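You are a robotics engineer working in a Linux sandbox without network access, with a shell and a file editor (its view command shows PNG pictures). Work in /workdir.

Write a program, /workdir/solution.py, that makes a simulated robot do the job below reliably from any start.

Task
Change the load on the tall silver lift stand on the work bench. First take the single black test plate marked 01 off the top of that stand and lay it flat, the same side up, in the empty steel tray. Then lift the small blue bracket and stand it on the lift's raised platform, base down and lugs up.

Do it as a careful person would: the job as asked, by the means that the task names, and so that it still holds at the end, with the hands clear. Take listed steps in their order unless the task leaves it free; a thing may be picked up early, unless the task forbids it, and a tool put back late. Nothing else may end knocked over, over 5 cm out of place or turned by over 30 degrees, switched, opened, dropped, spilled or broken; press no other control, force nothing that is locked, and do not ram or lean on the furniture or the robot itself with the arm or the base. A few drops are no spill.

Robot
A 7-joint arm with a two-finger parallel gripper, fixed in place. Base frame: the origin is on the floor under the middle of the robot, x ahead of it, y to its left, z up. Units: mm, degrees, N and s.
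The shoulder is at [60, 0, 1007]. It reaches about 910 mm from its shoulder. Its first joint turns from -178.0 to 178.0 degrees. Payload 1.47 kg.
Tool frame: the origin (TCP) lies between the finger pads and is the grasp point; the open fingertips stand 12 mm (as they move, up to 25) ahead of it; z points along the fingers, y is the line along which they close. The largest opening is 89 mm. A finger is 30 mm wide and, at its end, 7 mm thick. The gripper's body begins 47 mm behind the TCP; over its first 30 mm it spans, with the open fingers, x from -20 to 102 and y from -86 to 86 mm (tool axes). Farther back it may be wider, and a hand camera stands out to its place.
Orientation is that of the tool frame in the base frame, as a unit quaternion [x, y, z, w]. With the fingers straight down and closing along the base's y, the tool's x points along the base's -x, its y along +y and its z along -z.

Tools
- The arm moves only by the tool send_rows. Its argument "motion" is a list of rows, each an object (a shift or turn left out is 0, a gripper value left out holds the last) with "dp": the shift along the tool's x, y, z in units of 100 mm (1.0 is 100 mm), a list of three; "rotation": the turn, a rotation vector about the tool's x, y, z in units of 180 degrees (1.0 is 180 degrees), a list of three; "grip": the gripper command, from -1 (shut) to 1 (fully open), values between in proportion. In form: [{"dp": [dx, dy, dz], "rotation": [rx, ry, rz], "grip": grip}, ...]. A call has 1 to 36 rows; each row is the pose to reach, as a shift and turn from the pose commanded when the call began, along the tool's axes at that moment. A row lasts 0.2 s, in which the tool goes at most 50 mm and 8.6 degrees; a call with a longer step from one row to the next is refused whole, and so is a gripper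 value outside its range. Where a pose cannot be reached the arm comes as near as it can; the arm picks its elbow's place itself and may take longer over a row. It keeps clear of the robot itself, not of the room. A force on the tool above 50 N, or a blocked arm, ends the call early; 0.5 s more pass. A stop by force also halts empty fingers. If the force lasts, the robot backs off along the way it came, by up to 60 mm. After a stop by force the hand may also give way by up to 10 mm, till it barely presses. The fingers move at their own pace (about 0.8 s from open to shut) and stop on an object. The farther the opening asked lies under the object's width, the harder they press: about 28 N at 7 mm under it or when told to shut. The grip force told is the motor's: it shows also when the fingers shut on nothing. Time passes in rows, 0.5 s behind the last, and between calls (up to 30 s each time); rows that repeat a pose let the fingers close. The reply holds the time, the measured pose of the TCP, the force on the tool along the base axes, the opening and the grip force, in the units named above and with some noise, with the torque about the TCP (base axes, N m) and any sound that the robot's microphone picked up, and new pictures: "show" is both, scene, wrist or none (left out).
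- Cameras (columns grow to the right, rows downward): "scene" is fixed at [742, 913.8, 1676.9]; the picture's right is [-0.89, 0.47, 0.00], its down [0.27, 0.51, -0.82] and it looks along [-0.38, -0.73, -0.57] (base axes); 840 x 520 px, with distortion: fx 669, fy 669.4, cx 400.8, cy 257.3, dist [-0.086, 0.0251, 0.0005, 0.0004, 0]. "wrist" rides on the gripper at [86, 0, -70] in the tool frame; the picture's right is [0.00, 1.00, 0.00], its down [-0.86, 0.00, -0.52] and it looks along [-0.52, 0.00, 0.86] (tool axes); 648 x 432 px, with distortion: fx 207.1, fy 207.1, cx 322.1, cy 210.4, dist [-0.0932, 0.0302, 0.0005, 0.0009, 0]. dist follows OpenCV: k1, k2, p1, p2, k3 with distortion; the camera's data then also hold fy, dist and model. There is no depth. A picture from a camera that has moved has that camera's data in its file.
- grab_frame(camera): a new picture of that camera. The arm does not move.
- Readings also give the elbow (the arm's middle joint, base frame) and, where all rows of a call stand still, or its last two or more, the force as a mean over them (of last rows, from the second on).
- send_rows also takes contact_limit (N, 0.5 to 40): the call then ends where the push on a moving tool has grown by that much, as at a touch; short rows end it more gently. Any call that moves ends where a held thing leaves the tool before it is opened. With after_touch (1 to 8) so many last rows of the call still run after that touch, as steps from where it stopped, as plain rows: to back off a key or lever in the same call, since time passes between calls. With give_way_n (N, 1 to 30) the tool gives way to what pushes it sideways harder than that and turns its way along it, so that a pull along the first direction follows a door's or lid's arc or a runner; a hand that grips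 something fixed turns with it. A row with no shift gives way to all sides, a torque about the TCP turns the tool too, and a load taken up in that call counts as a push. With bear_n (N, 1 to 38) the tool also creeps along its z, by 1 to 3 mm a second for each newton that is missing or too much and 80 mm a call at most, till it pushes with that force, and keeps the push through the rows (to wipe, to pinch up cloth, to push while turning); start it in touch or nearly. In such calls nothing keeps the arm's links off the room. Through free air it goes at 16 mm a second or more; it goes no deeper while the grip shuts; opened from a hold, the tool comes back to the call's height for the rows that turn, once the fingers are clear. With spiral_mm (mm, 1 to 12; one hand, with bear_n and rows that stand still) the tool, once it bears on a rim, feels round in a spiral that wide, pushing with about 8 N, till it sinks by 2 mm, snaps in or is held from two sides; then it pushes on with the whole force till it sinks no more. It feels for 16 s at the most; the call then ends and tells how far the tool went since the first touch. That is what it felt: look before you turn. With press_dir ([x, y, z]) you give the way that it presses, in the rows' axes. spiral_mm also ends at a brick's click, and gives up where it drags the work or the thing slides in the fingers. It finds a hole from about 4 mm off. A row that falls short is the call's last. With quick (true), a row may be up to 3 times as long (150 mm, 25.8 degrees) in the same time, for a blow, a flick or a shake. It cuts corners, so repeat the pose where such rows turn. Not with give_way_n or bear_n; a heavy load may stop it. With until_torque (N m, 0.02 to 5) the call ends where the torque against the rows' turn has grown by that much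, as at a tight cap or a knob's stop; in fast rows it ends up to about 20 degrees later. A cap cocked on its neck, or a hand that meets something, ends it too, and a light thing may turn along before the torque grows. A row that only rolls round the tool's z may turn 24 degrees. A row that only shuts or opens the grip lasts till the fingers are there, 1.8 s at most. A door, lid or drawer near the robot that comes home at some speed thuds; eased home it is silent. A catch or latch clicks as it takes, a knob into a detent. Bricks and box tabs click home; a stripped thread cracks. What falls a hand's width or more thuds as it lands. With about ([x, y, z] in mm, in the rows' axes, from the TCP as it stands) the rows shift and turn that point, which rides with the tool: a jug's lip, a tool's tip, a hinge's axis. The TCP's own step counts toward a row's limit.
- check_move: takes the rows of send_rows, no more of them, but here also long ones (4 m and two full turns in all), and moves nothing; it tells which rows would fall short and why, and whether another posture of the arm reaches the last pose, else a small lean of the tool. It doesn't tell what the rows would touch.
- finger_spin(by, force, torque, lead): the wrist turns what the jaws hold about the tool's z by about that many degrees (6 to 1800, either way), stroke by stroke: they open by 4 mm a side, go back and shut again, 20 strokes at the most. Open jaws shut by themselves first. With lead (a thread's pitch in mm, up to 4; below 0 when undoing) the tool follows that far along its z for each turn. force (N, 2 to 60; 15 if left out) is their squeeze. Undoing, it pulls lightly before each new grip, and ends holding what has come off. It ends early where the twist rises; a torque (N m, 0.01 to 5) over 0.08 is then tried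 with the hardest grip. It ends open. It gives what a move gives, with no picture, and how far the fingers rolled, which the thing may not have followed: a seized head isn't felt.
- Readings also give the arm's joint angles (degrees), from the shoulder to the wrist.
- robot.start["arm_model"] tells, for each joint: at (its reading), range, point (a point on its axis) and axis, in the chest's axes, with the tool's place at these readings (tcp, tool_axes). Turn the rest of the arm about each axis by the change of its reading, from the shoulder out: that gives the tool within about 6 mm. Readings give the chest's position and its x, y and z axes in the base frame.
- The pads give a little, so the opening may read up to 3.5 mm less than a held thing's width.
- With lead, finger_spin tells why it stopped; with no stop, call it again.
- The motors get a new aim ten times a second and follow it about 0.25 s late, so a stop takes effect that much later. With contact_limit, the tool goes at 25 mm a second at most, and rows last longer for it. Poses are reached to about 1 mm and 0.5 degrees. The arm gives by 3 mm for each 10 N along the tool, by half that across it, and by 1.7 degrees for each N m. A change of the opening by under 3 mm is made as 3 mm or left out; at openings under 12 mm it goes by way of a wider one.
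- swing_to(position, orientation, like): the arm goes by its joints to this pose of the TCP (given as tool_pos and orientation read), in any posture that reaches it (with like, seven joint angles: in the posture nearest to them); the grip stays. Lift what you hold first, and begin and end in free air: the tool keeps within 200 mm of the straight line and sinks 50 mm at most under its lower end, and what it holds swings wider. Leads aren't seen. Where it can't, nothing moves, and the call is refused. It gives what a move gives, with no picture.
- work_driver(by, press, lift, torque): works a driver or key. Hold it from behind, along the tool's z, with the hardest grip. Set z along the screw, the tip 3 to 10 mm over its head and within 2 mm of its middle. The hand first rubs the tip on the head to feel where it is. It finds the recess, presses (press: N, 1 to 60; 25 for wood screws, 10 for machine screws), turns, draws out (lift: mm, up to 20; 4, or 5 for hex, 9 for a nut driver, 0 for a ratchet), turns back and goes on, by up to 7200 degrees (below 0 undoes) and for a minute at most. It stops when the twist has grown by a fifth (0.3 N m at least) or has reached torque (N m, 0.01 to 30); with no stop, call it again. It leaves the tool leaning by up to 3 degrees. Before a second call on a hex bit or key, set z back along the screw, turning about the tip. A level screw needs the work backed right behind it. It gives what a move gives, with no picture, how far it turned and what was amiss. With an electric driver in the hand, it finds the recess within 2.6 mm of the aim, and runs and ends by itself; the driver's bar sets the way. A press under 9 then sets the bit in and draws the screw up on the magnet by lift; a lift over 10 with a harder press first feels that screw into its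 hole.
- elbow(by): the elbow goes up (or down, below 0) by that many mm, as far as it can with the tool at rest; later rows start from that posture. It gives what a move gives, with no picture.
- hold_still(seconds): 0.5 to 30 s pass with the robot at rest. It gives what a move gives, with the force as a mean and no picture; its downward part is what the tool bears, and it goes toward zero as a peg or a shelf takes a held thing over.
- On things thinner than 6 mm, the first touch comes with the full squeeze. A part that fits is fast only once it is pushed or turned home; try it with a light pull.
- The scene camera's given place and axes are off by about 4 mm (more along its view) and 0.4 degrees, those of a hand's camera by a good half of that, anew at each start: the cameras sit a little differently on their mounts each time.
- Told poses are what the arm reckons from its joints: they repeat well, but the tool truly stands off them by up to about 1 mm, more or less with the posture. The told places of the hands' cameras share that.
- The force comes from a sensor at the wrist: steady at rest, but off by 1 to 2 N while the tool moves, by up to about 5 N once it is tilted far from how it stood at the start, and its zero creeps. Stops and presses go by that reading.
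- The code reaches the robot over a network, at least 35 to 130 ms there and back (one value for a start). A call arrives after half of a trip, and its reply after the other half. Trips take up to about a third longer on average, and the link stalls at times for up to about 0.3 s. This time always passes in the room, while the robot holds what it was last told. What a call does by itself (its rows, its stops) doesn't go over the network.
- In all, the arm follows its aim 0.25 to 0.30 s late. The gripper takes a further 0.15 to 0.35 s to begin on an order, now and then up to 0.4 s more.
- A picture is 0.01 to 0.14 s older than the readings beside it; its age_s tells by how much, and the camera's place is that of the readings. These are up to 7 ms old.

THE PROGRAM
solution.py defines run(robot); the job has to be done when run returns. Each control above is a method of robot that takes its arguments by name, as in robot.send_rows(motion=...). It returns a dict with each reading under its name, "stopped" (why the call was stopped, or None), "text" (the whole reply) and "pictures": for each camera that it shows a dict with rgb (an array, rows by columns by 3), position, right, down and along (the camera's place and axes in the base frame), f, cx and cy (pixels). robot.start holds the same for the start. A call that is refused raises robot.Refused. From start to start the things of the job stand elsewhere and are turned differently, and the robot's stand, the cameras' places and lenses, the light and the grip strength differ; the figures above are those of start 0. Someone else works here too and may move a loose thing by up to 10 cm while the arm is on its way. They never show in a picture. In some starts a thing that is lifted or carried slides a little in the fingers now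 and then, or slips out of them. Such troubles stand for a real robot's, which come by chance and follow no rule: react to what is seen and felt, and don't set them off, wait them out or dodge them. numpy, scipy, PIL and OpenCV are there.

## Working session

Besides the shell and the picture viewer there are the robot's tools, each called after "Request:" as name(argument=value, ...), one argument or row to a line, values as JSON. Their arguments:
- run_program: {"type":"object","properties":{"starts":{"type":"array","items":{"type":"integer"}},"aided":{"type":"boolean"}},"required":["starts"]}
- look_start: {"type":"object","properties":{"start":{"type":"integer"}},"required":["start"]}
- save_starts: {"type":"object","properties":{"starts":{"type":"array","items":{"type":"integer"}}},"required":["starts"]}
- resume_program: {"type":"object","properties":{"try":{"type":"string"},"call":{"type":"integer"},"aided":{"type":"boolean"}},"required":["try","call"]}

Start 0 reads:
time_s: 0.0
tool_pos: [319.4, 32.2, 1341.8]
orientation: [-0.001, 1.0, 0.0, -0.001]
wrist_force: [0.0, 0.0, 0.0]
torque: [0.0, 0.0, 0.0]
opening: 88.7
gripper_force: 0.1
joint angles: [91.0, -26.0, -39.4, 60.3, -24.4, 137.8, -144.0]
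elbow: [94.9, -92.0, 1287.9]
chest position: [-0.0, -0.0, 1006.8]
chest axes: [[1.0, 0.0004, 0.0], [-0.0004, 1.0, 0.0], [0.0, 0.0, 1.0]]
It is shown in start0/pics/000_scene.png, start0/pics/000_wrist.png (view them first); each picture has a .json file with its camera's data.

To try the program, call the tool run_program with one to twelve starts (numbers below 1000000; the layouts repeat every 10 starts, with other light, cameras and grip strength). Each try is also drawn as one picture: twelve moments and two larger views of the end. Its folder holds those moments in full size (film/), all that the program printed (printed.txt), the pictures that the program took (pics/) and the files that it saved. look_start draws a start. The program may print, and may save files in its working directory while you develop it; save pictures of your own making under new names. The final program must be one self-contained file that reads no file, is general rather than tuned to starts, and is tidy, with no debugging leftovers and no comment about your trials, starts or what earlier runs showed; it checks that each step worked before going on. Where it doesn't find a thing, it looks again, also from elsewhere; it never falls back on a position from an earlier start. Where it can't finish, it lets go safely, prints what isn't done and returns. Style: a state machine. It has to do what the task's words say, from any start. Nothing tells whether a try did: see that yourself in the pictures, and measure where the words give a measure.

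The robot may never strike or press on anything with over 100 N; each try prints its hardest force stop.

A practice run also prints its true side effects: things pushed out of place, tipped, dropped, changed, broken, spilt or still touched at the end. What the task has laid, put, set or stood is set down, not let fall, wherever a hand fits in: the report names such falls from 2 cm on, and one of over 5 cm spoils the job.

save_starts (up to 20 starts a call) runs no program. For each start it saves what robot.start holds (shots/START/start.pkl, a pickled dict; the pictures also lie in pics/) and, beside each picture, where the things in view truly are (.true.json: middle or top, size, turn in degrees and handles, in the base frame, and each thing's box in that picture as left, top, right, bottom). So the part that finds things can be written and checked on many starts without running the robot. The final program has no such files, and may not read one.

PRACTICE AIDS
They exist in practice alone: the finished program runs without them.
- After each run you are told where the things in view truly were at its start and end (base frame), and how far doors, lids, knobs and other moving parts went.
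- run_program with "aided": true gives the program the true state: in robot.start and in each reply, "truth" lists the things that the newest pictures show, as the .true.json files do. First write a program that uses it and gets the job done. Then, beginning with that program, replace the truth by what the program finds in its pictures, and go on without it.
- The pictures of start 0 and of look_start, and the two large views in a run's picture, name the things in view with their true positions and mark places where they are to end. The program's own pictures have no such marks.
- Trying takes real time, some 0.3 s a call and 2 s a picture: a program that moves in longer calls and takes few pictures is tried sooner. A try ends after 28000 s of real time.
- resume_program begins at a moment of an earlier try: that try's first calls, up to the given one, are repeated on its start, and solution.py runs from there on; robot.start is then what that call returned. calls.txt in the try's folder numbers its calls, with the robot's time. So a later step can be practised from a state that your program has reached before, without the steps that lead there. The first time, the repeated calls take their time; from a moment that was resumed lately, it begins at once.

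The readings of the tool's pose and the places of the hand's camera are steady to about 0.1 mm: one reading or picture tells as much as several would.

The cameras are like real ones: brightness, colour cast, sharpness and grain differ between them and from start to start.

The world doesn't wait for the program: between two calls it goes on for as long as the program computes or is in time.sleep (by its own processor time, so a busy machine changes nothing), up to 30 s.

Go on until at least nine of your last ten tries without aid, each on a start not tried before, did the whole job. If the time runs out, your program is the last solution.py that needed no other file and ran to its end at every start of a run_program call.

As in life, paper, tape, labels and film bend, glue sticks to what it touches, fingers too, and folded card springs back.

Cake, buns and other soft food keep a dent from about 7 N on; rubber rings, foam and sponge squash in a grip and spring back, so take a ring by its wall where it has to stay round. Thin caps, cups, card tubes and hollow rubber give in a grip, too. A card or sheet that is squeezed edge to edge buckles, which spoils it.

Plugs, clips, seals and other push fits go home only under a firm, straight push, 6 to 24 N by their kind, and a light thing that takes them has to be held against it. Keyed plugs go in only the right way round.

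```bash
cd /workdir; ls -laR . | head -50; cat start0/pics/*.json; python3 -c "import cv2, numpy, scipy; print(cv2.__version__, numpy.__version__, scipy.__version__)"; nproc; free -g
```

```text
.:
total 16
drwxr-xr-x  4 agent agent 4096 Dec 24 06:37 .
drwxr-xr-x 22 root  root  4096 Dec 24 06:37 ..
drwxr-xr-x  2 agent agent 4096 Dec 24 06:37 pics
drwxr-xr-x  3 agent agent 4096 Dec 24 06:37 start0

./pics:
total 8
drwxr-xr-x 2 agent agent 4096 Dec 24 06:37 .
drwxr-xr-x 4 agent agent 4096 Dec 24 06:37 ..

./start0:
total 12
drwxr-xr-x 3 agent agent 4096 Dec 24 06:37 .
drwxr-xr-x 4 agent agent 4096 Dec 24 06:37 ..
drwxr-xr-x 2 agent agent 4096 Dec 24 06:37 pics

./start0/pics:
total 964
drwxr-xr-x 2 agent agent   4096 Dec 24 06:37 .
drwxr-xr-x 3 agent agent   4096 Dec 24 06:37 ..
-rw-r--r-- 1 agent agent    272 Jan  1  1970 000_scene.json
-rw-r--r-- 1 agent agent 610631 Jan  1  1970 000_scene.png
-rw-r--r-- 1 agent agent    267 Jan  1  1970 000_wrist.json
-rw-r--r-- 1 agent agent 352488 Jan  1  1970 000_wrist.png
{"position": [742.0, 913.8, 1676.9], "right": [-0.885, 0.4656, 0.0], "down": [0.2663, 0.5063, -0.8202], "along": [-0.3819, -0.7259, -0.5721], "f": 669.0, "cx": 400.8, "cy": 257.3, "fy": 669.4, "dist": [-0.086, 0.0251, 0.0005, 0.0004, 0], "model": "radial", "age_s": 0.047}{"position": [233.9, 31.4, 1411.4], "right": [-0.0011, 1.0, 0.0005], "down": [0.8571, 0.0007, 0.515], "along": [0.515, 0.001, -0.8571], "f": 207.1, "cx": 322.1, "cy": 210.4, "fy": 207.1, "dist": [-0.0932, 0.0302, 0.0005, 0.0009, 0], "model": "radial", "age_s": 0.024}4.12.0 2.3.5 1.16.1
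2
               total        used        free      shared  buff/cache   available
Mem:               3           0           3           0           0           3
Swap:              0           0           0
```

View /workdir/start0/pics/000_scene.png

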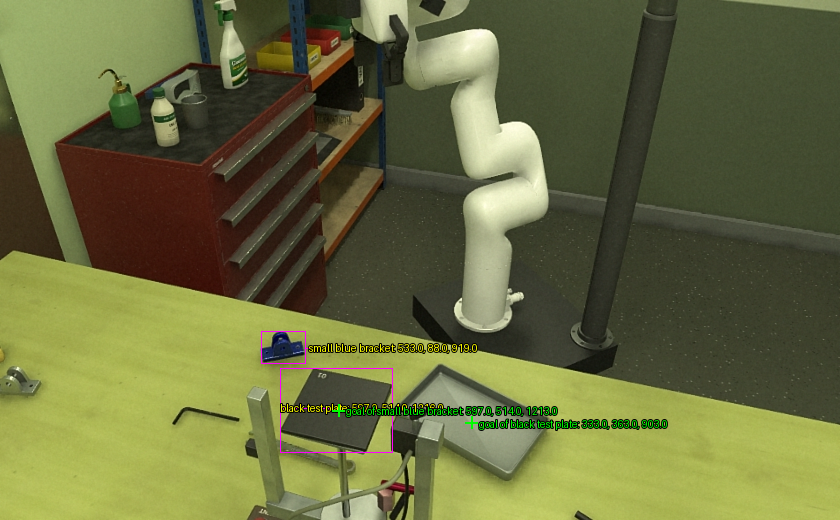

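View /workdir/start0/pics/000_wrist.png

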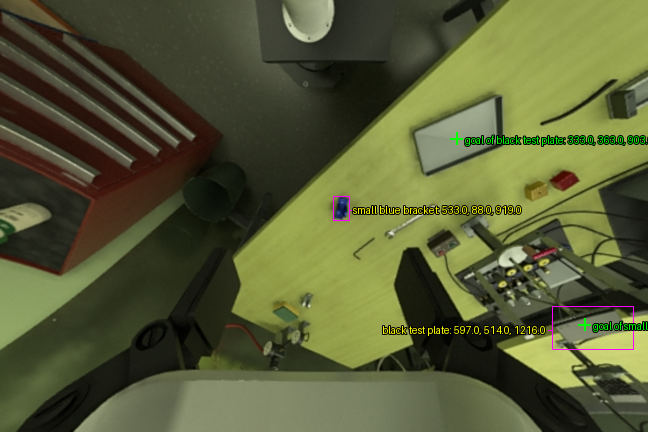

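Request:
save_starts(
  starts=[0,1,2,3,4,5,6,7,8,9,10,11,12,13,14,15,16,17,18,19],
)

```text
shots/0: start.pkl, pics/000_scene.true.json, pics/000_wrist.true.json
shots/1: start.pkl, pics/000_scene.true.json, pics/000_wrist.true.json
shots/2: start.pkl, pics/000_scene.true.json, pics/000_wrist.true.json
shots/3: start.pkl, pics/000_scene.true.json, pics/000_wrist.true.json
shots/4: start.pkl, pics/000_scene.true.json, pics/000_wrist.true.json
shots/5: start.pkl, pics/000_scene.true.json, pics/000_wrist.true.json
shots/6: start.pkl, pics/000_scene.true.json, pics/000_wrist.true.json
shots/7: start.pkl, pics/000_scene.true.json, pics/000_wrist.true.json
shots/8: start.pkl, pics/000_scene.true.json, pics/000_wrist.true.json
shots/9: start.pkl, pics/000_scene.true.json, pics/000_wrist.true.json
shots/10: start.pkl, pics/000_scene.true.json, pics/000_wrist.true.json
shots/11: start.pkl, pics/000_scene.true.json, pics/000_wrist.true.json
shots/12: start.pkl, pics/000_scene.true.json, pics/000_wrist.true.json
shots/13: start.pkl, pics/000_scene.true.json, pics/000_wrist.true.json
shots/14: start.pkl, pics/000_scene.true.json, pics/000_wrist.true.json
shots/15: start.pkl, pics/000_scene.true.json, pics/000_wrist.true.json
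shots/16: start.pkl, pics/000_scene.true.json, pics/000_wrist.true.json
shots/17: start.pkl, pics/000_scene.true.json, pics/000_wrist.true.json
shots/18: start.pkl, pics/000_scene.true.json, pics/000_wrist.true.json
shots/19: start.pkl, pics/000_scene.true.json, pics/000_wrist.true.json
```

Request:
look_start(
  start=1,
)

```text
time_s: 0.0
tool_pos: [316.5, 230.0, 1341.8]
orientation: [0.0, 1.0, 0.0, -0.001]
wrist_force: [0.0, 0.0, 0.0]
torque: [0.0, 0.0, 0.0]
opening: 88.8
gripper_force: 0.0
joint angles: [41.6, 4.9, 0.3, 40.9, 0.0, 134.3, -138.1]
elbow: [118.0, 51.9, 1294.0]
chest position: [-0.0, 0.0, 1006.8]
chest axes: [[1.0, 0.0004, 0.0], [-0.0004, 1.0, 0.0], [0.0, 0.0, 1.0]]
pictures: runs/002_start1/pics/000_scene.png, runs/002_start1/pics/000_wrist.png
```

```bash
cd /workdir; ls -R shots/0; for i in 0 1; do cat shots/$i/pics/*.true.json; echo; done; python3 -c "
import pickle
d=pickle.load(open('shots/0/start.pkl','rb'))
for k,v in d.items():
    if k=='pictures':
        for c,p in v.items():
            print(c,{kk:(vv.shape if hasattr(vv,'shape') else vv) for kk,vv in p.items()})
    else: print(k,v)
"
```

```text
shots/0:
pics
start.pkl

shots/0/pics:
000_scene.json
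000_scene.png
000_scene.true.json
000_wrist.json
000_wrist.png
000_wrist.true.json
{"time_s": 0.0, "things": [{"name": "black test plate", "centre": [597.0, 514.0, 1216.0], "size": [80.0, 80.0, 5.0], "yaw": -43.0, "tilt": 0, "foot_top_z": [1213.0, 1218.0], "box": [280, 368, 392, 452]}, {"name": "parts tray", "top": [333.0, 363.0, 903.0], "size": [188.0, 114.0], "yaw": -64.0}, {"name": "small blue bracket", "centre": [533.0, 88.0, 919.0], "size": [70.0, 28.0, 38.0], "yaw": 169.0, "tilt": 0, "foot_top_z": [900.0, 938.0], "box": [261, 331, 305, 363]}, {"name": "lift platen top", "top": [597.0, 514.0, 1213.0], "size": [84.0, 84.0], "yaw": -45.0}]}{"time_s": 0.0, "things": [{"name": "black test plate", "centre": [597.0, 514.0, 1216.0], "size": [80.0, 80.0, 5.0], "yaw": -43.0, "tilt": 0, "foot_top_z": [1213.0, 1218.0], "box": [552, 306, 633, 349]}, {"name": "parts tray", "top": [333.0, 363.0, 903.0], "size": [188.0, 114.0], "yaw": -64.0}, {"name": "small blue bracket", "centre": [533.0, 88.0, 919.0], "size": [70.0, 28.0, 38.0], "yaw": 169.0, "tilt": 0, "foot_top_z": [900.0, 938.0], "box": [333, 196, 349, 220]}, {"name": "lift platen top", "top": [597.0, 514.0, 1213.0], "size": [84.0, 84.0], "yaw": -45.0}]}
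{"time_s": 0.0, "things": [{"name": "black test plate", "centre": [561.0, 408.0, 1216.0], "size": [80.0, 80.0, 5.0], "yaw": -43.0, "tilt": 0, "foot_top_z": [1213.0, 1218.0], "box": [573, 269, 655, 318]}, {"name": "parts tray", "top": [214.0, 302.0, 903.0], "size": [188.0, 114.0], "yaw": 30.0}, {"name": "small blue bracket", "centre": [332.0, 133.0, 919.0], "size": [70.0, 28.0, 38.0], "yaw": 26.0, "tilt": 0, "foot_top_z": [900.0, 938.0], "box": [301, 429, 351, 468]}, {"name": "lift platen top", "top": [561.0, 408.0, 1213.0], "size": [84.0, 84.0], "yaw": -45.0}, {"name": "lift platen", "centre": [561.0, 408.0, 1181.0], "moves": "slides", "axis": [0.0, 0.0, 1.0], "now": 100.0, "shut_open": [0.0, 100.0], "box": [577, 294, 651, 394]}]}{"time_s": 0.0, "things": [{"name": "black test plate", "centre": [561.0, 408.0, 1216.0], "size": [80.0, 80.0, 5.0], "yaw": -43.0, "tilt": 0, "foot_top_z": [1213.0, 1218.0], "box": [393, 312, 409, 328]}, {"name": "parts tray", "top": [214.0, 302.0, 903.0], "size": [188.0, 114.0], "yaw": 30.0}, {"name": "small blue bracket", "centre": [332.0, 133.0, 919.0], "size": [70.0, 28.0, 38.0], "yaw": 26.0, "tilt": 0, "foot_top_z": [900.0, 938.0], "box": [268, 121, 295, 153]}, {"name": "lift platen top", "top": [561.0, 408.0, 1213.0], "size": [84.0, 84.0], "yaw": -45.0}, {"name": "lift platen", "centre": [561.0, 408.0, 1181.0], "moves": "slides", "axis": [0.0, 0.0, 1.0], "now": 100.0, "shut_open": [0.0, 100.0], "box": [393, 249, 405, 316]}]}
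stopped None
text time_s: 0.0
tool_pos: [319.4, 32.2, 1341.8]
orientation: [-0.001, 1.0, 0.0, -0.001]
wrist_force: [0.0, 0.0, 0.0]
torque: [0.0, 0.0, 0.0]
opening: 88.7
gripper_force: 0.1
joint angles: [91.0, -26.0, -39.4, 60.3, -24.4, 137.8, -144.0]
elbow: [94.9, -92.0, 1287.9]
chest position: [-0.0, -0.0, 1006.8]
chest axes: [[1.0, 0.0004, 0.0], [-0.0004, 1.0, 0.0], [0.0, 0.0, 1.0]]
time_s 0.0
tool_pos [319.4, 32.2, 1341.8]
orientation [-0.001, 1.0, 0.0, -0.001]
wrist_force [0.0, 0.0, 0.0]
torque [0.0, 0.0, 0.0]
opening 88.7
gripper_force 0.1
joint angles [91.0, -26.0, -39.4, 60.3, -24.4, 137.8, -144.0]
elbow [94.9, -92.0, 1287.9]
chest position [-0.0, -0.0, 1006.8]
chest axes [[1.0, 0.0004, 0.0], [-0.0004, 1.0, 0.0], [0.0, 0.0, 1.0]]
scene {'position': (3,), 'right': (3,), 'down': (3,), 'along': (3,), 'f': 669.0, 'cx': 400.8, 'cy': 257.3, 'fy': 669.4, 'dist': (5,), 'model': 'radial', 'age_s': 0.047, 'rgb': (520, 840, 3)}
wrist {'position': (3,), 'right': (3,), 'down': (3,), 'along': (3,), 'f': 207.1, 'cx': 322.1, 'cy': 210.4, 'fy': 207.1, 'dist': (5,), 'model': 'radial', 'age_s': 0.024, 'rgb': (432, 648, 3)}
arm_model {'at': [91.0, -26.04, -39.39, 60.34, -24.38, 137.77, -144.02], 'range': [[-175.0, 175.0], [-116.0, 118.0], [-175.0, 175.0], [-3.0, 181.0], [-175.0, 175.0], [-95.0, 178.0], [-175.0, 175.0]], 'point': [[60.0, 0.0, 0.0], [60.0, 0.0, 0.0], [62.2, -128.6, 263.3], [94.9, -91.6, 281.1], [258.1, -12.6, 581.8], [258.1, -12.6, 581.8], [319.4, 32.1, 484.7]], 'axis': [[0.0, 0.0, 1.0], [-0.9998, -0.0175, 0.0], [0.0077, -0.4389, 0.8985], [-0.7827, 0.5566, 0.2786], [0.5447, 0.3958, 0.7394], [-0.5885, 0.8085, 0.0007], [-0.0018, -0.0004, -1.0]], 'slides': [False, False, False, False, False, False, False], 'tcp': [319.1, 32.0, 334.9], 'tool_axes': [[-1.0, -0.0012, 0.0018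], [-0.0012, 1.0, -0.0004], [-0.0018, -0.0004, -1.0]]}
```

View /workdir/runs/002_start1/pics/000_scene.png

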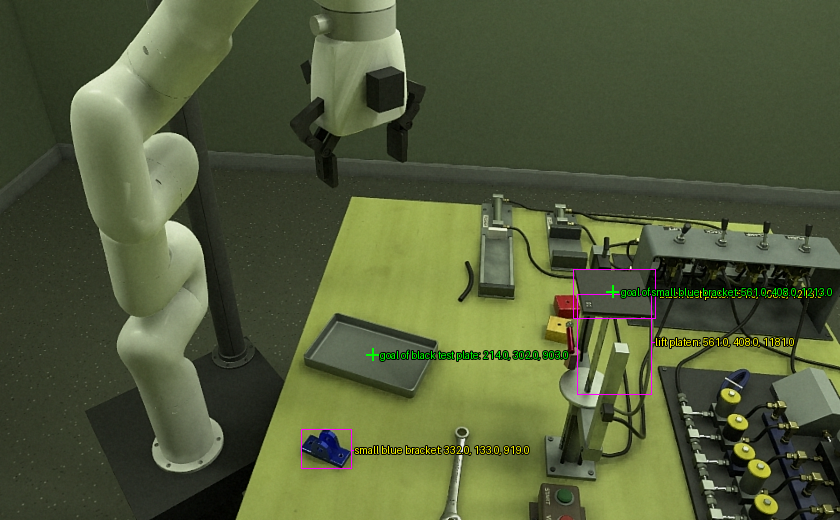

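View /workdir/runs/002_start1/pics/000_wrist.png

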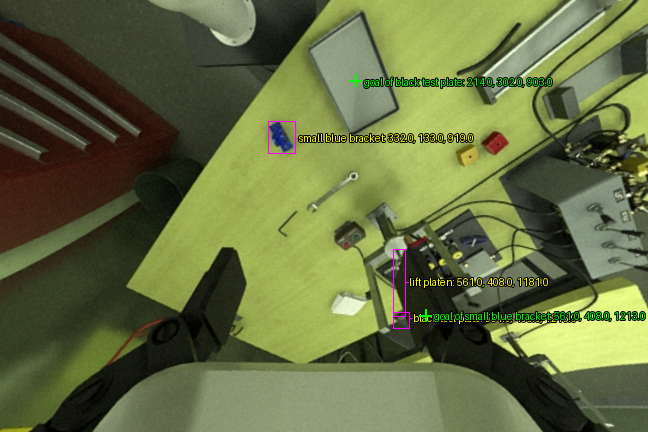

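```bash
cd /workdir; cat > /tmp/tab.py <<'E'
import json,pickle,numpy as np,cv2
for i in range(20):
    d=pickle.load(open(f'shots/{i}/start.pkl','rb'))
    T={}
    for c in('scene','wrist'):
        for t in json.load(open(f'shots/{i}/pics/000_{c}.true.json'))['things']:
            T.setdefault(t['name'],t).setdefault('in',[]).append(c)
    print(i,'tool',d['tool_pos'],d['orientation'],'J',d['joint angles'],'chest',d['chest position'],'cam',d['pictures']['scene']['position'],d['pictures']['scene']['f'],d['pictures']['wrist']['f'],d['pictures']['scene']['rgb'].shape,d['pictures']['wrist']['rgb'].shape)
    for n,t in T.items(): print('    ',n,t.get('centre',t.get('top')),t.get('size'),t.get('yaw'),t['in'],t.get('now',''))
for c,(w,h) in(('scene',(840,520)),('wrist',(648,432))):
  for k in range(0,20,4):
    ims=[cv2.imread(f'shots/{i}/pics/000_{c}.png') for i in range(k,k+4)]
    cv2.imwrite(f'pics/m_{c}_{k}.png',np.vstack([np.hstack(ims[:2]),np.hstack(ims[2:])]))
E
python3 /tmp/tab.py
```

```text
0 tool [319.4, 32.2, 1341.8] [-0.001, 1.0, 0.0, -0.001] J [91.0, -26.0, -39.4, 60.3, -24.4, 137.8, -144.0] chest [-0.0, -0.0, 1006.8] cam [ 742.   913.8 1676.9] 669.0 207.1 (520, 840, 3) (432, 648, 3)
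     black test plate [597.0, 514.0, 1216.0] [80.0, 80.0, 5.0] -43.0 ['scene', 'wrist'] 
     parts tray [333.0, 363.0, 903.0] [188.0, 114.0] -64.0 ['scene', 'wrist'] 
     small blue bracket [533.0, 88.0, 919.0] [70.0, 28.0, 38.0] 169.0 ['scene', 'wrist'] 
     lift platen top [597.0, 514.0, 1213.0] [84.0, 84.0] -45.0 ['scene', 'wrist'] 
1 tool [316.5, 230.0, 1341.8] [0.0, 1.0, 0.0, -0.001] J [41.6, 4.9, 0.3, 40.9, 0.0, 134.3, -138.1] chest [-0.0, 0.0, 1006.8] cam [ 864.1 -142.6 1687.1] 644.3 207.1 (520, 840, 3) (432, 648, 3)
     black test plate [561.0, 408.0, 1216.0] [80.0, 80.0, 5.0] -43.0 ['scene', 'wrist'] 
     parts tray [214.0, 302.0, 903.0] [188.0, 114.0] 30.0 ['scene', 'wrist'] 
     small blue bracket [332.0, 133.0, 919.0] [70.0, 28.0, 38.0] 26.0 ['scene', 'wrist'] 
     lift platen top [561.0, 408.0, 1213.0] [84.0, 84.0] -45.0 ['scene', 'wrist'] 
     lift platen [561.0, 408.0, 1181.0] None None ['scene', 'wrist'] 100.0
2 tool [312.6, 70.2, 1342.5] [0.0, 1.0, 0.0, 0.001] J [86.5, -21.9, -37.2, 61.0, -18.8, 135.2, -142.3] chest [-0.0, -0.0, 1007.1] cam [ 820.4 -327.2 1618.4] 526.5 207.1 (520, 840, 3) (432, 648, 3)
     black test plate [526.0, 443.0, 1216.0] [80.0, 80.0, 5.0] -43.0 ['scene', 'wrist'] 
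     parts tray [327.0, 314.0, 903.0] [188.0, 114.0] 141.0 ['scene', 'wrist'] 
     small blue bracket [407.0, 91.0, 919.0] [70.0, 28.0, 38.0] 141.0 ['scene', 'wrist'] 
     lift platen top [526.0, 443.0, 1213.0] [84.0, 84.0] -45.0 ['scene', 'wrist'] 
3 tool [320.0, 22.8, 1342.2] [-0.001, 1.0, 0.0, 0.0] J [-104.5, -35.5, 36.4, 57.3, 38.6, 146.4, 140.0] chest [-0.2, -0.1, 1006.9] cam [ 223.4  902.8 1767.6] 630.9 207.1 (520, 840, 3) (432, 648, 3)
     black test plate [491.0, 478.0, 1216.0] [80.0, 80.0, 5.0] -43.0 ['scene', 'wrist'] 
     parts tray [254.0, 459.0, 903.0] [188.0, 114.0] 58.0 ['scene', 'wrist'] 
     small blue bracket [394.0, 180.0, 919.0] [70.0, 28.0, 38.0] 42.0 ['scene', 'wrist'] 
     lift platen top [491.0, 478.0, 1213.0] [84.0, 84.0] -45.0 ['scene', 'wrist'] 
4 tool [174.7, 268.5, 1342.2] [0.0, 1.0, 0.0, 0.0] J [62.5, -8.2, 3.3, 56.9, 0.6, 131.4, -113.7] chest [-0.1, -0.1, 1006.9] cam [1005.2   72.7 1830.4] 555.1 207.1 (520, 840, 3) (432, 648, 3)
     black test plate [561.0, 478.0, 1216.0] [80.0, 80.0, 5.0] -43.0 ['scene', 'wrist'] 
     parts tray [406.0, 450.0, 903.0] [188.0, 114.0] 123.0 ['scene', 'wrist'] 
     small blue bracket [573.0, -15.0, 919.0] [70.0, 28.0, 38.0] 7.0 ['scene', 'wrist'] 
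     lift platen top [561.0, 478.0, 1213.0] [84.0, 84.0] -45.0 ['scene', 'wrist'] 
5 tool [238.4, 213.6, 1341.9] [0.0, 1.0, -0.001, -0.001] J [45.0, -10.9, 3.6, 59.5, 0.9, 131.4, -130.9] chest [0.1, -0.1, 1006.9] cam [ 455.8 -476.9 1620. ] 480.3 207.1 (520, 840, 3) (432, 648, 3)
     black test plate [561.0, 478.0, 1216.0] [80.0, 80.0, 5.0] -43.0 ['scene', 'wrist'] 
     parts tray [330.0, 381.0, 903.0] [188.0, 114.0] -133.0 ['scene', 'wrist'] 
     small blue bracket [532.0, 77.0, 919.0] [70.0, 28.0, 38.0] -17.0 ['scene', 'wrist'] 
     lift platen top [561.0, 478.0, 1213.0] [84.0, 84.0] -45.0 ['scene', 'wrist'] 
     lift platen [561.0, 478.0, 1181.0] None None ['scene', 'wrist'] 100.0
6 tool [168.4, 272.5, 1342.3] [0.0, 1.0, 0.0, 0.0] J [64.5, -8.0, 3.0, 56.6, 0.5, 131.4, -112.2] chest [-0.1, 0.1, 1006.8] cam [ 826.2   53.5 1768.4] 669.0 207.1 (520, 840, 3) (432, 648, 3)
     black test plate [526.0, 443.0, 1216.0] [80.0, 80.0, 5.0] -43.0 ['scene', 'wrist'] 
     parts tray [175.0, 377.0, 903.0] [188.0, 114.0] 137.0 ['scene', 'wrist'] 
     small blue bracket [245.0, 234.0, 919.0] [70.0, 28.0, 38.0] -140.0 ['scene', 'wrist'] 
     lift platen top [526.0, 443.0, 1213.0] [84.0, 84.0] -45.0 ['scene', 'wrist'] 
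     lift platen [526.0, 443.0, 1181.0] None None ['scene', 'wrist'] 100.0
     steel parts tray [175.0, 377.0, 911.0] [200.0, 125.0, 22.0] 137.0 ['scene', 'wrist'] 
7 tool [321.0, 4.1, 1342.6] [0.0, 1.0, 0.0, 0.0] J [87.9, -27.1, -39.4, 60.0, -26.0, 138.5, -148.3] chest [-0.1, 0.0, 1006.9] cam [ 908.7  657.  1728.8] 669.0 207.1 (520, 840, 3) (432, 648, 3)
     black test plate [491.0, 478.0, 1216.0] [80.0, 80.0, 5.0] -43.0 ['scene', 'wrist'] 
     parts tray [290.0, 266.0, 903.0] [188.0, 114.0] 53.0 ['scene', 'wrist'] 
     small blue bracket [472.0, -52.0, 919.0] [70.0, 28.0, 38.0] -61.0 ['scene', 'wrist'] 
     lift platen top [491.0, 478.0, 1213.0] [84.0, 84.0] -45.0 ['scene', 'wrist'] 
8 tool [99.0, 305.1, 1342.5] [0.0, 1.0, 0.001, 0.001] J [84.4, -5.0, -1.4, 53.4, -0.3, 131.5, -97.1] chest [0.0, 0.1, 1007.1] cam [ 659.2  965.  1769.5] 669.0 207.1 (520, 840, 3) (432, 648, 3)
     black test plate [597.0, 514.0, 1216.0] [80.0, 80.0, 5.0] -43.0 ['scene', 'wrist'] 
     parts tray [204.0, 421.0, 903.0] [188.0, 114.0] 170.0 ['scene', 'wrist'] 
     small blue bracket [321.0, 270.0, 919.0] [70.0, 28.0, 38.0] -34.0 ['scene', 'wrist'] 
     lift platen top [597.0, 514.0, 1213.0] [84.0, 84.0] -45.0 ['scene', 'wrist'] 
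9 tool [315.4, -57.3, 1342.4] [0.0, 1.0, 0.0, 0.0] J [-42.5, -15.1, 18.6, 62.2, 6.4, 132.0, 159.7] chest [0.1, 0.1, 1007.0] cam [ 780.4 -212.6 1803.7] 629.0 207.1 (520, 840, 3) (432, 648, 3)
     black test plate [561.0, 408.0, 1216.0] [80.0, 80.0, 5.0] -43.0 ['scene', 'wrist'] 
     parts tray [312.0, 359.0, 903.0] [188.0, 114.0] -125.0 ['scene', 'wrist'] 
     small blue bracket [354.0, 35.0, 919.0] [70.0, 28.0, 38.0] -57.0 ['scene', 'wrist'] 
     lift platen top [561.0, 408.0, 1213.0] [84.0, 84.0] -45.0 ['scene', 'wrist'] 
10 tool [172.3, 270.2, 1342.2] [-0.001, 1.0, 0.0, 0.0] J [68.3, -8.1, -0.7, 56.7, -0.1, 131.4, -112.5] chest [-0.0, 0.0, 1007.0] cam [ 846.  -157.1 1799.2] 521.2 207.1 (520, 840, 3) (432, 648, 3)
     black test plate [597.0, 514.0, 1216.0] [80.0, 80.0, 5.0] -43.0 ['scene', 'wrist'] 
     parts tray [333.0, 363.0, 903.0] [188.0, 114.0] -64.0 ['scene', 'wrist'] 
     small blue bracket [533.0, 88.0, 919.0] [70.0, 28.0, 38.0] 169.0 ['scene', 'wrist'] 
     lift platen top [597.0, 514.0, 1213.0] [84.0, 84.0] -45.0 ['scene', 'wrist'] 
11 tool [114.7, 298.7, 1341.9] [0.0, 1.0, 0.0, 0.0] J [69.8, -5.9, 8.1, 54.3, 1.0, 131.6, -101.4] chest [0.0, -0.1, 1007.0] cam [ 705.8  -40.3 1882.4] 669.0 207.1 (520, 840, 3) (432, 648, 3)
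     black test plate [561.0, 408.0, 1216.0] [80.0, 80.0, 5.0] -43.0 ['scene', 'wrist'] 
     parts tray [214.0, 302.0, 903.0] [188.0, 114.0] 30.0 ['scene', 'wrist'] 
     small blue bracket [332.0, 133.0, 919.0] [70.0, 28.0, 38.0] 26.0 ['scene', 'wrist'] 
     lift platen top [561.0, 408.0, 1213.0] [84.0, 84.0] -45.0 ['scene', 'wrist'] 
     steel parts tray [214.0, 302.0, 911.0] [200.0, 125.0, 22.0] 30.0 ['scene', 'wrist'] 
12 tool [301.6, 107.7, 1342.3] [-0.001, 1.0, 0.001, 0.0] J [77.9, -17.7, -31.6, 61.4, -12.5, 133.1, -141.2] chest [0.0, -0.0, 1007.0] cam [ 869.   257.2 1862.3] 669.0 207.1 (520, 840, 3) (432, 648, 3)
     black test plate [526.0, 443.0, 1216.0] [80.0, 80.0, 5.0] -43.0 ['scene', 'wrist'] 
     parts tray [327.0, 314.0, 903.0] [188.0, 114.0] 141.0 ['scene', 'wrist'] 
     small blue bracket [407.0, 91.0, 919.0] [70.0, 28.0, 38.0] 141.0 ['scene', 'wrist'] 
     lift platen top [526.0, 443.0, 1213.0] [84.0, 84.0] -45.0 ['scene', 'wrist'] 
     lift platen [526.0, 443.0, 1181.0] None None ['scene', 'wrist'] 100.0
13 tool [317.6, 41.8, 1342.3] [0.0, 1.0, 0.0, 0.0] J [85.9, -23.7, -38.3, 60.8, -21.1, 136.3, -145.7] chest [0.1, -0.0, 1007.0] cam [ 760.5 -247.7 1582.1] 517.9 207.1 (520, 840, 3) (432, 648, 3)
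     black test plate [491.0, 478.0, 1216.0] [80.0, 80.0, 5.0] -43.0 ['scene', 'wrist'] 
     parts tray [254.0, 459.0, 903.0] [188.0, 114.0] 58.0 ['scene', 'wrist'] 
     small blue bracket [394.0, 180.0, 919.0] [70.0, 28.0, 38.0] 42.0 ['scene', 'wrist'] 
     lift platen top [491.0, 478.0, 1213.0] [84.0, 84.0] -45.0 ['scene', 'wrist'] 
14 tool [350.0, 175.4, 1342.2] [-0.001, 1.0, 0.0, 0.0] J [21.7, 3.1, 10.5, 43.4, -0.8, 133.6, -148.3] chest [0.1, 0.2, 1007.1] cam [ 121.5  654.2 1868.8] 577.0 207.1 (520, 840, 3) (432, 648, 3)
     black test plate [561.0, 478.0, 1216.0] [80.0, 80.0, 5.0] -43.0 ['scene', 'wrist'] 
     parts tray [406.0, 450.0, 903.0] [188.0, 114.0] 123.0 ['scene', 'wrist'] 
     small blue bracket [573.0, -15.0, 919.0] [70.0, 28.0, 38.0] 7.0 ['scene', 'wrist'] 
     lift platen top [561.0, 478.0, 1213.0] [84.0, 84.0] -45.0 ['scene', 'wrist'] 
     lift platen [561.0, 478.0, 1181.0] None None ['scene', 'wrist'] 100.0
15 tool [319.4, -14.5, 1342.4] [0.0, 1.0, 0.0, 0.0] J [88.9, -29.1, -39.2, 59.6, -28.6, 140.1, -149.3] chest [0.2, -0.1, 1007.0] cam [1142.7  344.7 1633. ] 610.7 207.1 (520, 840, 3) (432, 648, 3)
     black test plate [561.0, 478.0, 1216.0] [80.0, 80.0, 5.0] -43.0 ['scene', 'wrist'] 
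     parts tray [330.0, 381.0, 903.0] [188.0, 114.0] -133.0 ['scene', 'wrist'] 
     small blue bracket [532.0, 77.0, 919.0] [70.0, 28.0, 38.0] -17.0 ['scene', 'wrist'] 
     lift platen top [561.0, 478.0, 1213.0] [84.0, 84.0] -45.0 ['scene', 'wrist'] 
16 tool [132.7, 291.4, 1342.3] [0.0, 1.0, 0.0, 0.0] J [69.0, -6.5, 5.7, 54.9, 0.9, 131.5, -104.8] chest [0.2, -0.1, 1007.0] cam [ 778.7  630.3 1809. ] 646.2 207.1 (520, 840, 3) (432, 648, 3)
     black test plate [526.0, 443.0, 1216.0] [80.0, 80.0, 5.0] -43.0 ['scene', 'wrist'] 
     parts tray [175.0, 377.0, 903.0] [188.0, 114.0] 137.0 ['scene', 'wrist'] 
     small blue bracket [245.0, 234.0, 919.0] [70.0, 28.0, 38.0] -140.0 ['scene', 'wrist'] 
     lift platen top [526.0, 443.0, 1213.0] [84.0, 84.0] -45.0 ['scene', 'wrist'] 
     steel parts tray [175.0, 377.0, 911.0] [200.0, 125.0, 22.0] 137.0 ['scene', 'wrist'] 
17 tool [299.8, 112.8, 1343.2] [0.0, 1.0, 0.003, 0.002] J [69.4, -16.1, -27.0, 61.4, -9.7, 132.3, -143.3] chest [0.0, 0.1, 1007.1] cam [1047.8  259.4 1802.7] 669.0 207.1 (520, 840, 3) (432, 648, 3)
     black test plate [491.0, 478.0, 1216.0] [80.0, 80.0, 5.0] -43.0 ['scene', 'wrist'] 
     parts tray [290.0, 266.0, 903.0] [188.0, 114.0] 53.0 ['scene', 'wrist'] 
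     small blue bracket [472.0, -52.0, 919.0] [70.0, 28.0, 38.0] -61.0 ['scene', 'wrist'] 
     lift platen top [491.0, 478.0, 1213.0] [84.0, 84.0] -45.0 ['scene', 'wrist'] 
     lift platen [491.0, 478.0, 1181.0] None None ['scene', 'wrist'] 100.0
18 tool [307.7, 88.6, 1342.3] [0.0, 1.0, 0.0, 0.002] J [67.5, -17.0, -28.3, 61.8, -11.1, 132.6, -147.4] chest [0.2, 0.0, 1007.0] cam [-103.6  753.6 1866.8] 522.0 207.1 (520, 840, 3) (432, 648, 3)
     black test plate [597.0, 513.0, 1216.0] [80.0, 80.0, 5.0] -43.0 ['scene', 'wrist'] 
     parts tray [204.0, 421.0, 903.0] [188.0, 114.0] 170.0 ['scene', 'wrist'] 
     small blue bracket [321.0, 270.0, 919.0] [70.0, 28.0, 38.0] -34.0 ['scene', 'wrist'] 
     lift platen top [597.0, 513.0, 1213.0] [84.0, 84.0] -45.0 ['scene', 'wrist'] 
19 tool [237.0, 215.8, 1341.9] [0.0, 1.0, 0.0, 0.0] J [45.4, -10.7, 3.7, 59.4, 0.9, 131.3, -130.3] chest [-0.0, -0.0, 1007.2] cam [ 982.9  173.2 1761.8] 669.0 207.1 (520, 840, 3) (432, 648, 3)
     black test plate [561.0, 408.0, 1216.0] [80.0, 80.0, 5.0] -43.0 ['scene', 'wrist'] 
     parts tray [312.0, 359.0, 903.0] [188.0, 114.0] -125.0 ['scene', 'wrist'] 
     small blue bracket [354.0, 35.0, 919.0] [70.0, 28.0, 38.0] -57.0 ['scene', 'wrist'] 
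     lift platen top [561.0, 408.0, 1213.0] [84.0, 84.0] -45.0 ['scene', 'wrist'] 
     lift platen [561.0, 408.0, 1181.0] None None ['scene', 'wrist'] 100.0
```

View /workdir/pics/m_scene_0.png

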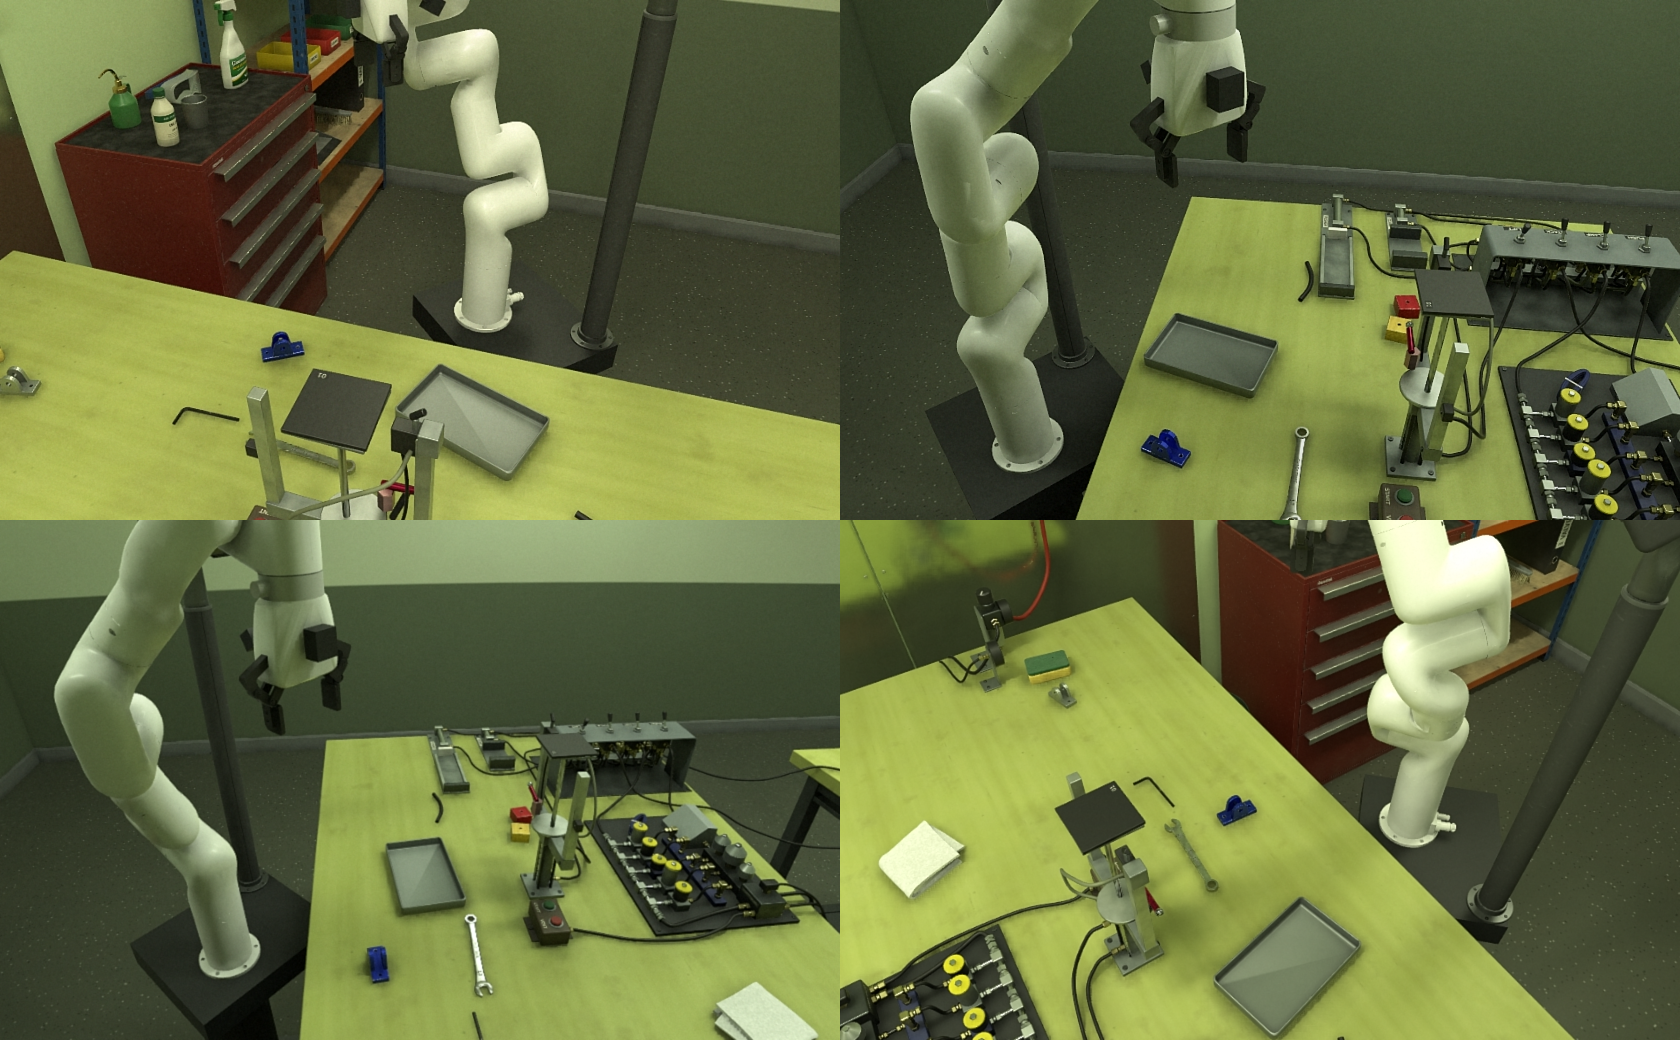

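View /workdir/pics/m_scene_4.png

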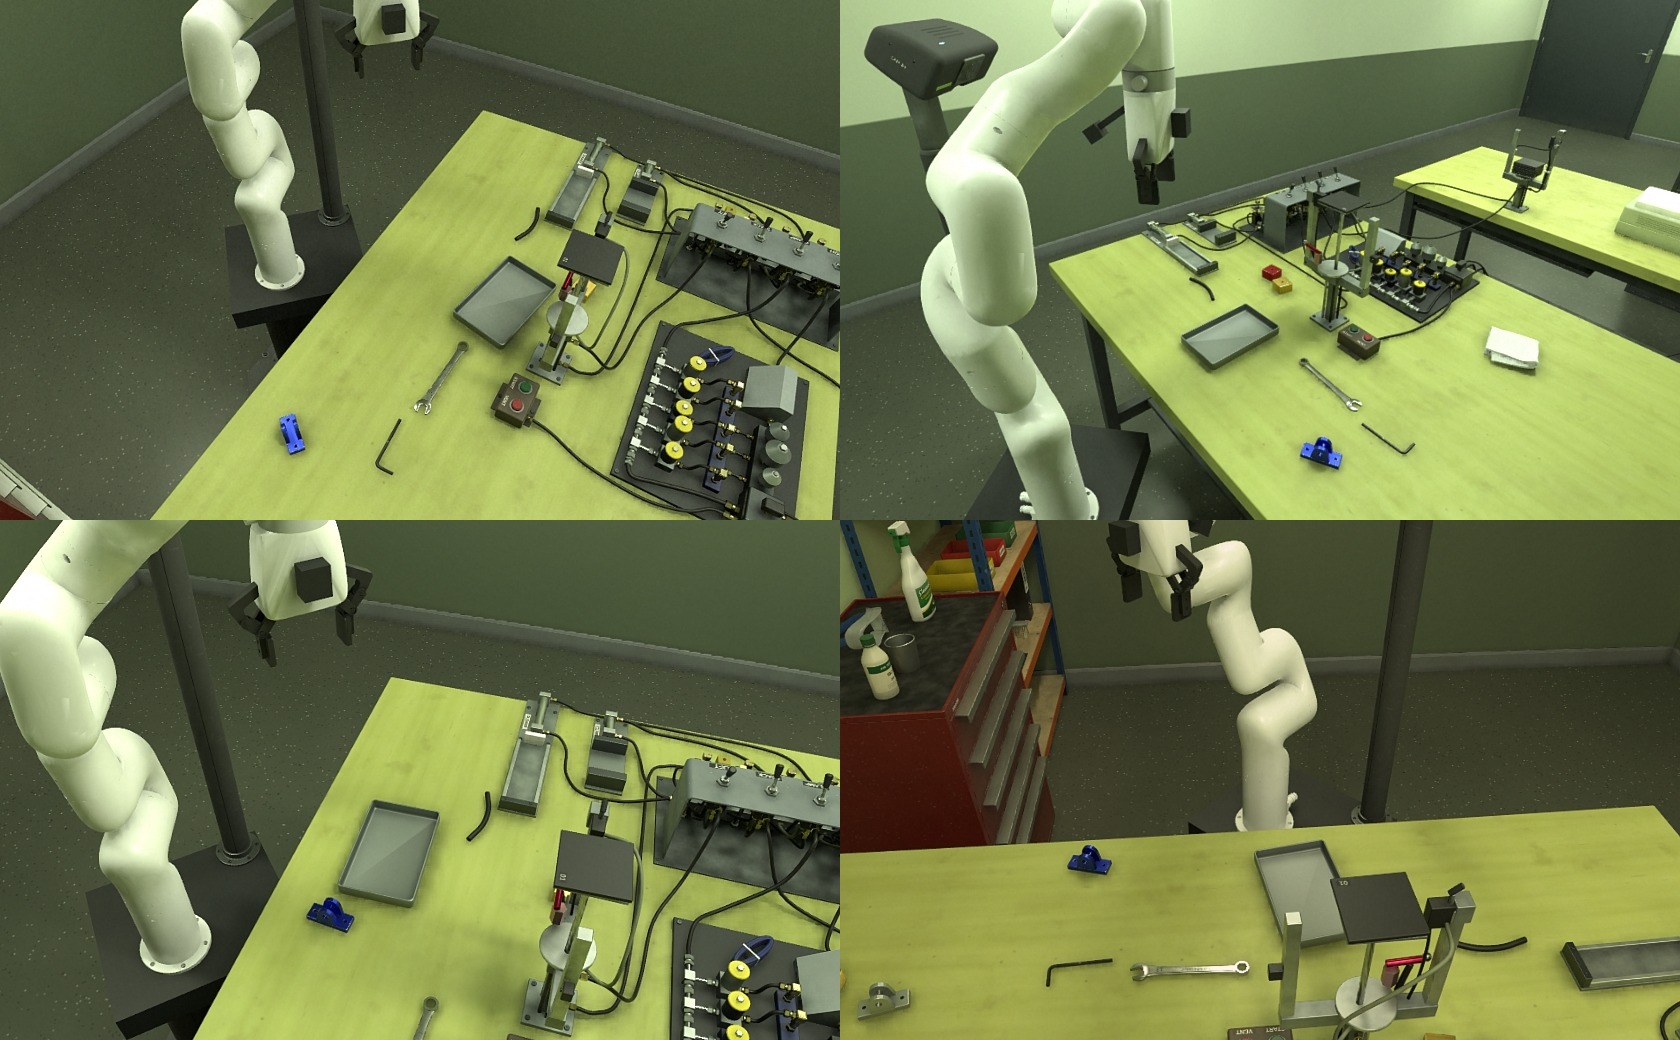

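View /workdir/pics/m_scene_8.png

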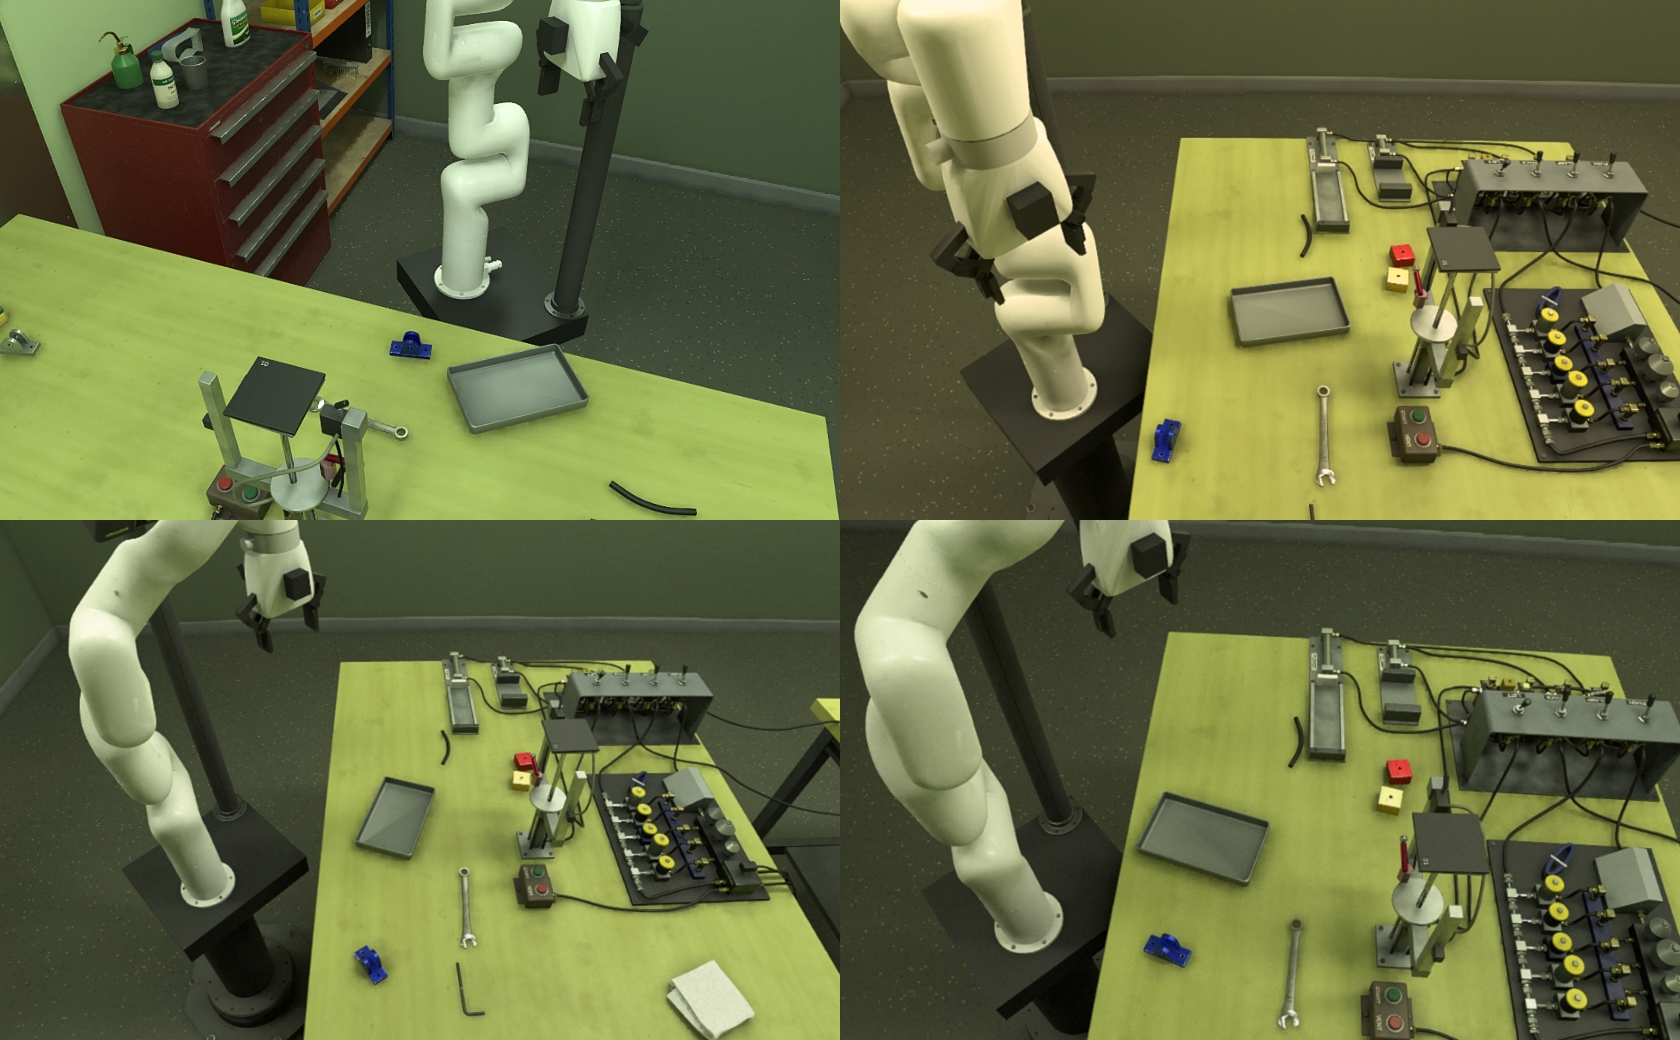

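```bash
cd /workdir; cat > /tmp/z.py <<'E'
import json,pickle,numpy as np,cv2
out=[]
for i in [0,2,5,7,8,13,15,17]:
    T=json.load(open(f'shots/{i}/pics/000_scene.true.json'))['things']
    b=[t for t in T if t['name']=='black test plate'][0]['box']
    im=cv2.imread(f'shots/{i}/pics/000_scene.png')
    im=cv2.copyMakeBorder(im,200,200,200,200,0)
    cx,cy=(b[0]+b[2])//2+200,(b[1]+b[3])//2+200
    r=int((b[2]-b[0])*1.1)
    c=im[cy-r+r//3:cy+r+r//3,cx-r:cx+r]
    c=cv2.resize(c,(480,480),interpolation=cv2.INTER_CUBIC)
    c=(255*(c/255.)**0.7).astype(np.uint8)
    out.append(c)
cv2.imwrite('pics/z.png',np.vstack([np.hstack(out[:4]),np.hstack(out[4:])]))
E
python3 /tmp/z.py
```

```text
(no output)
```

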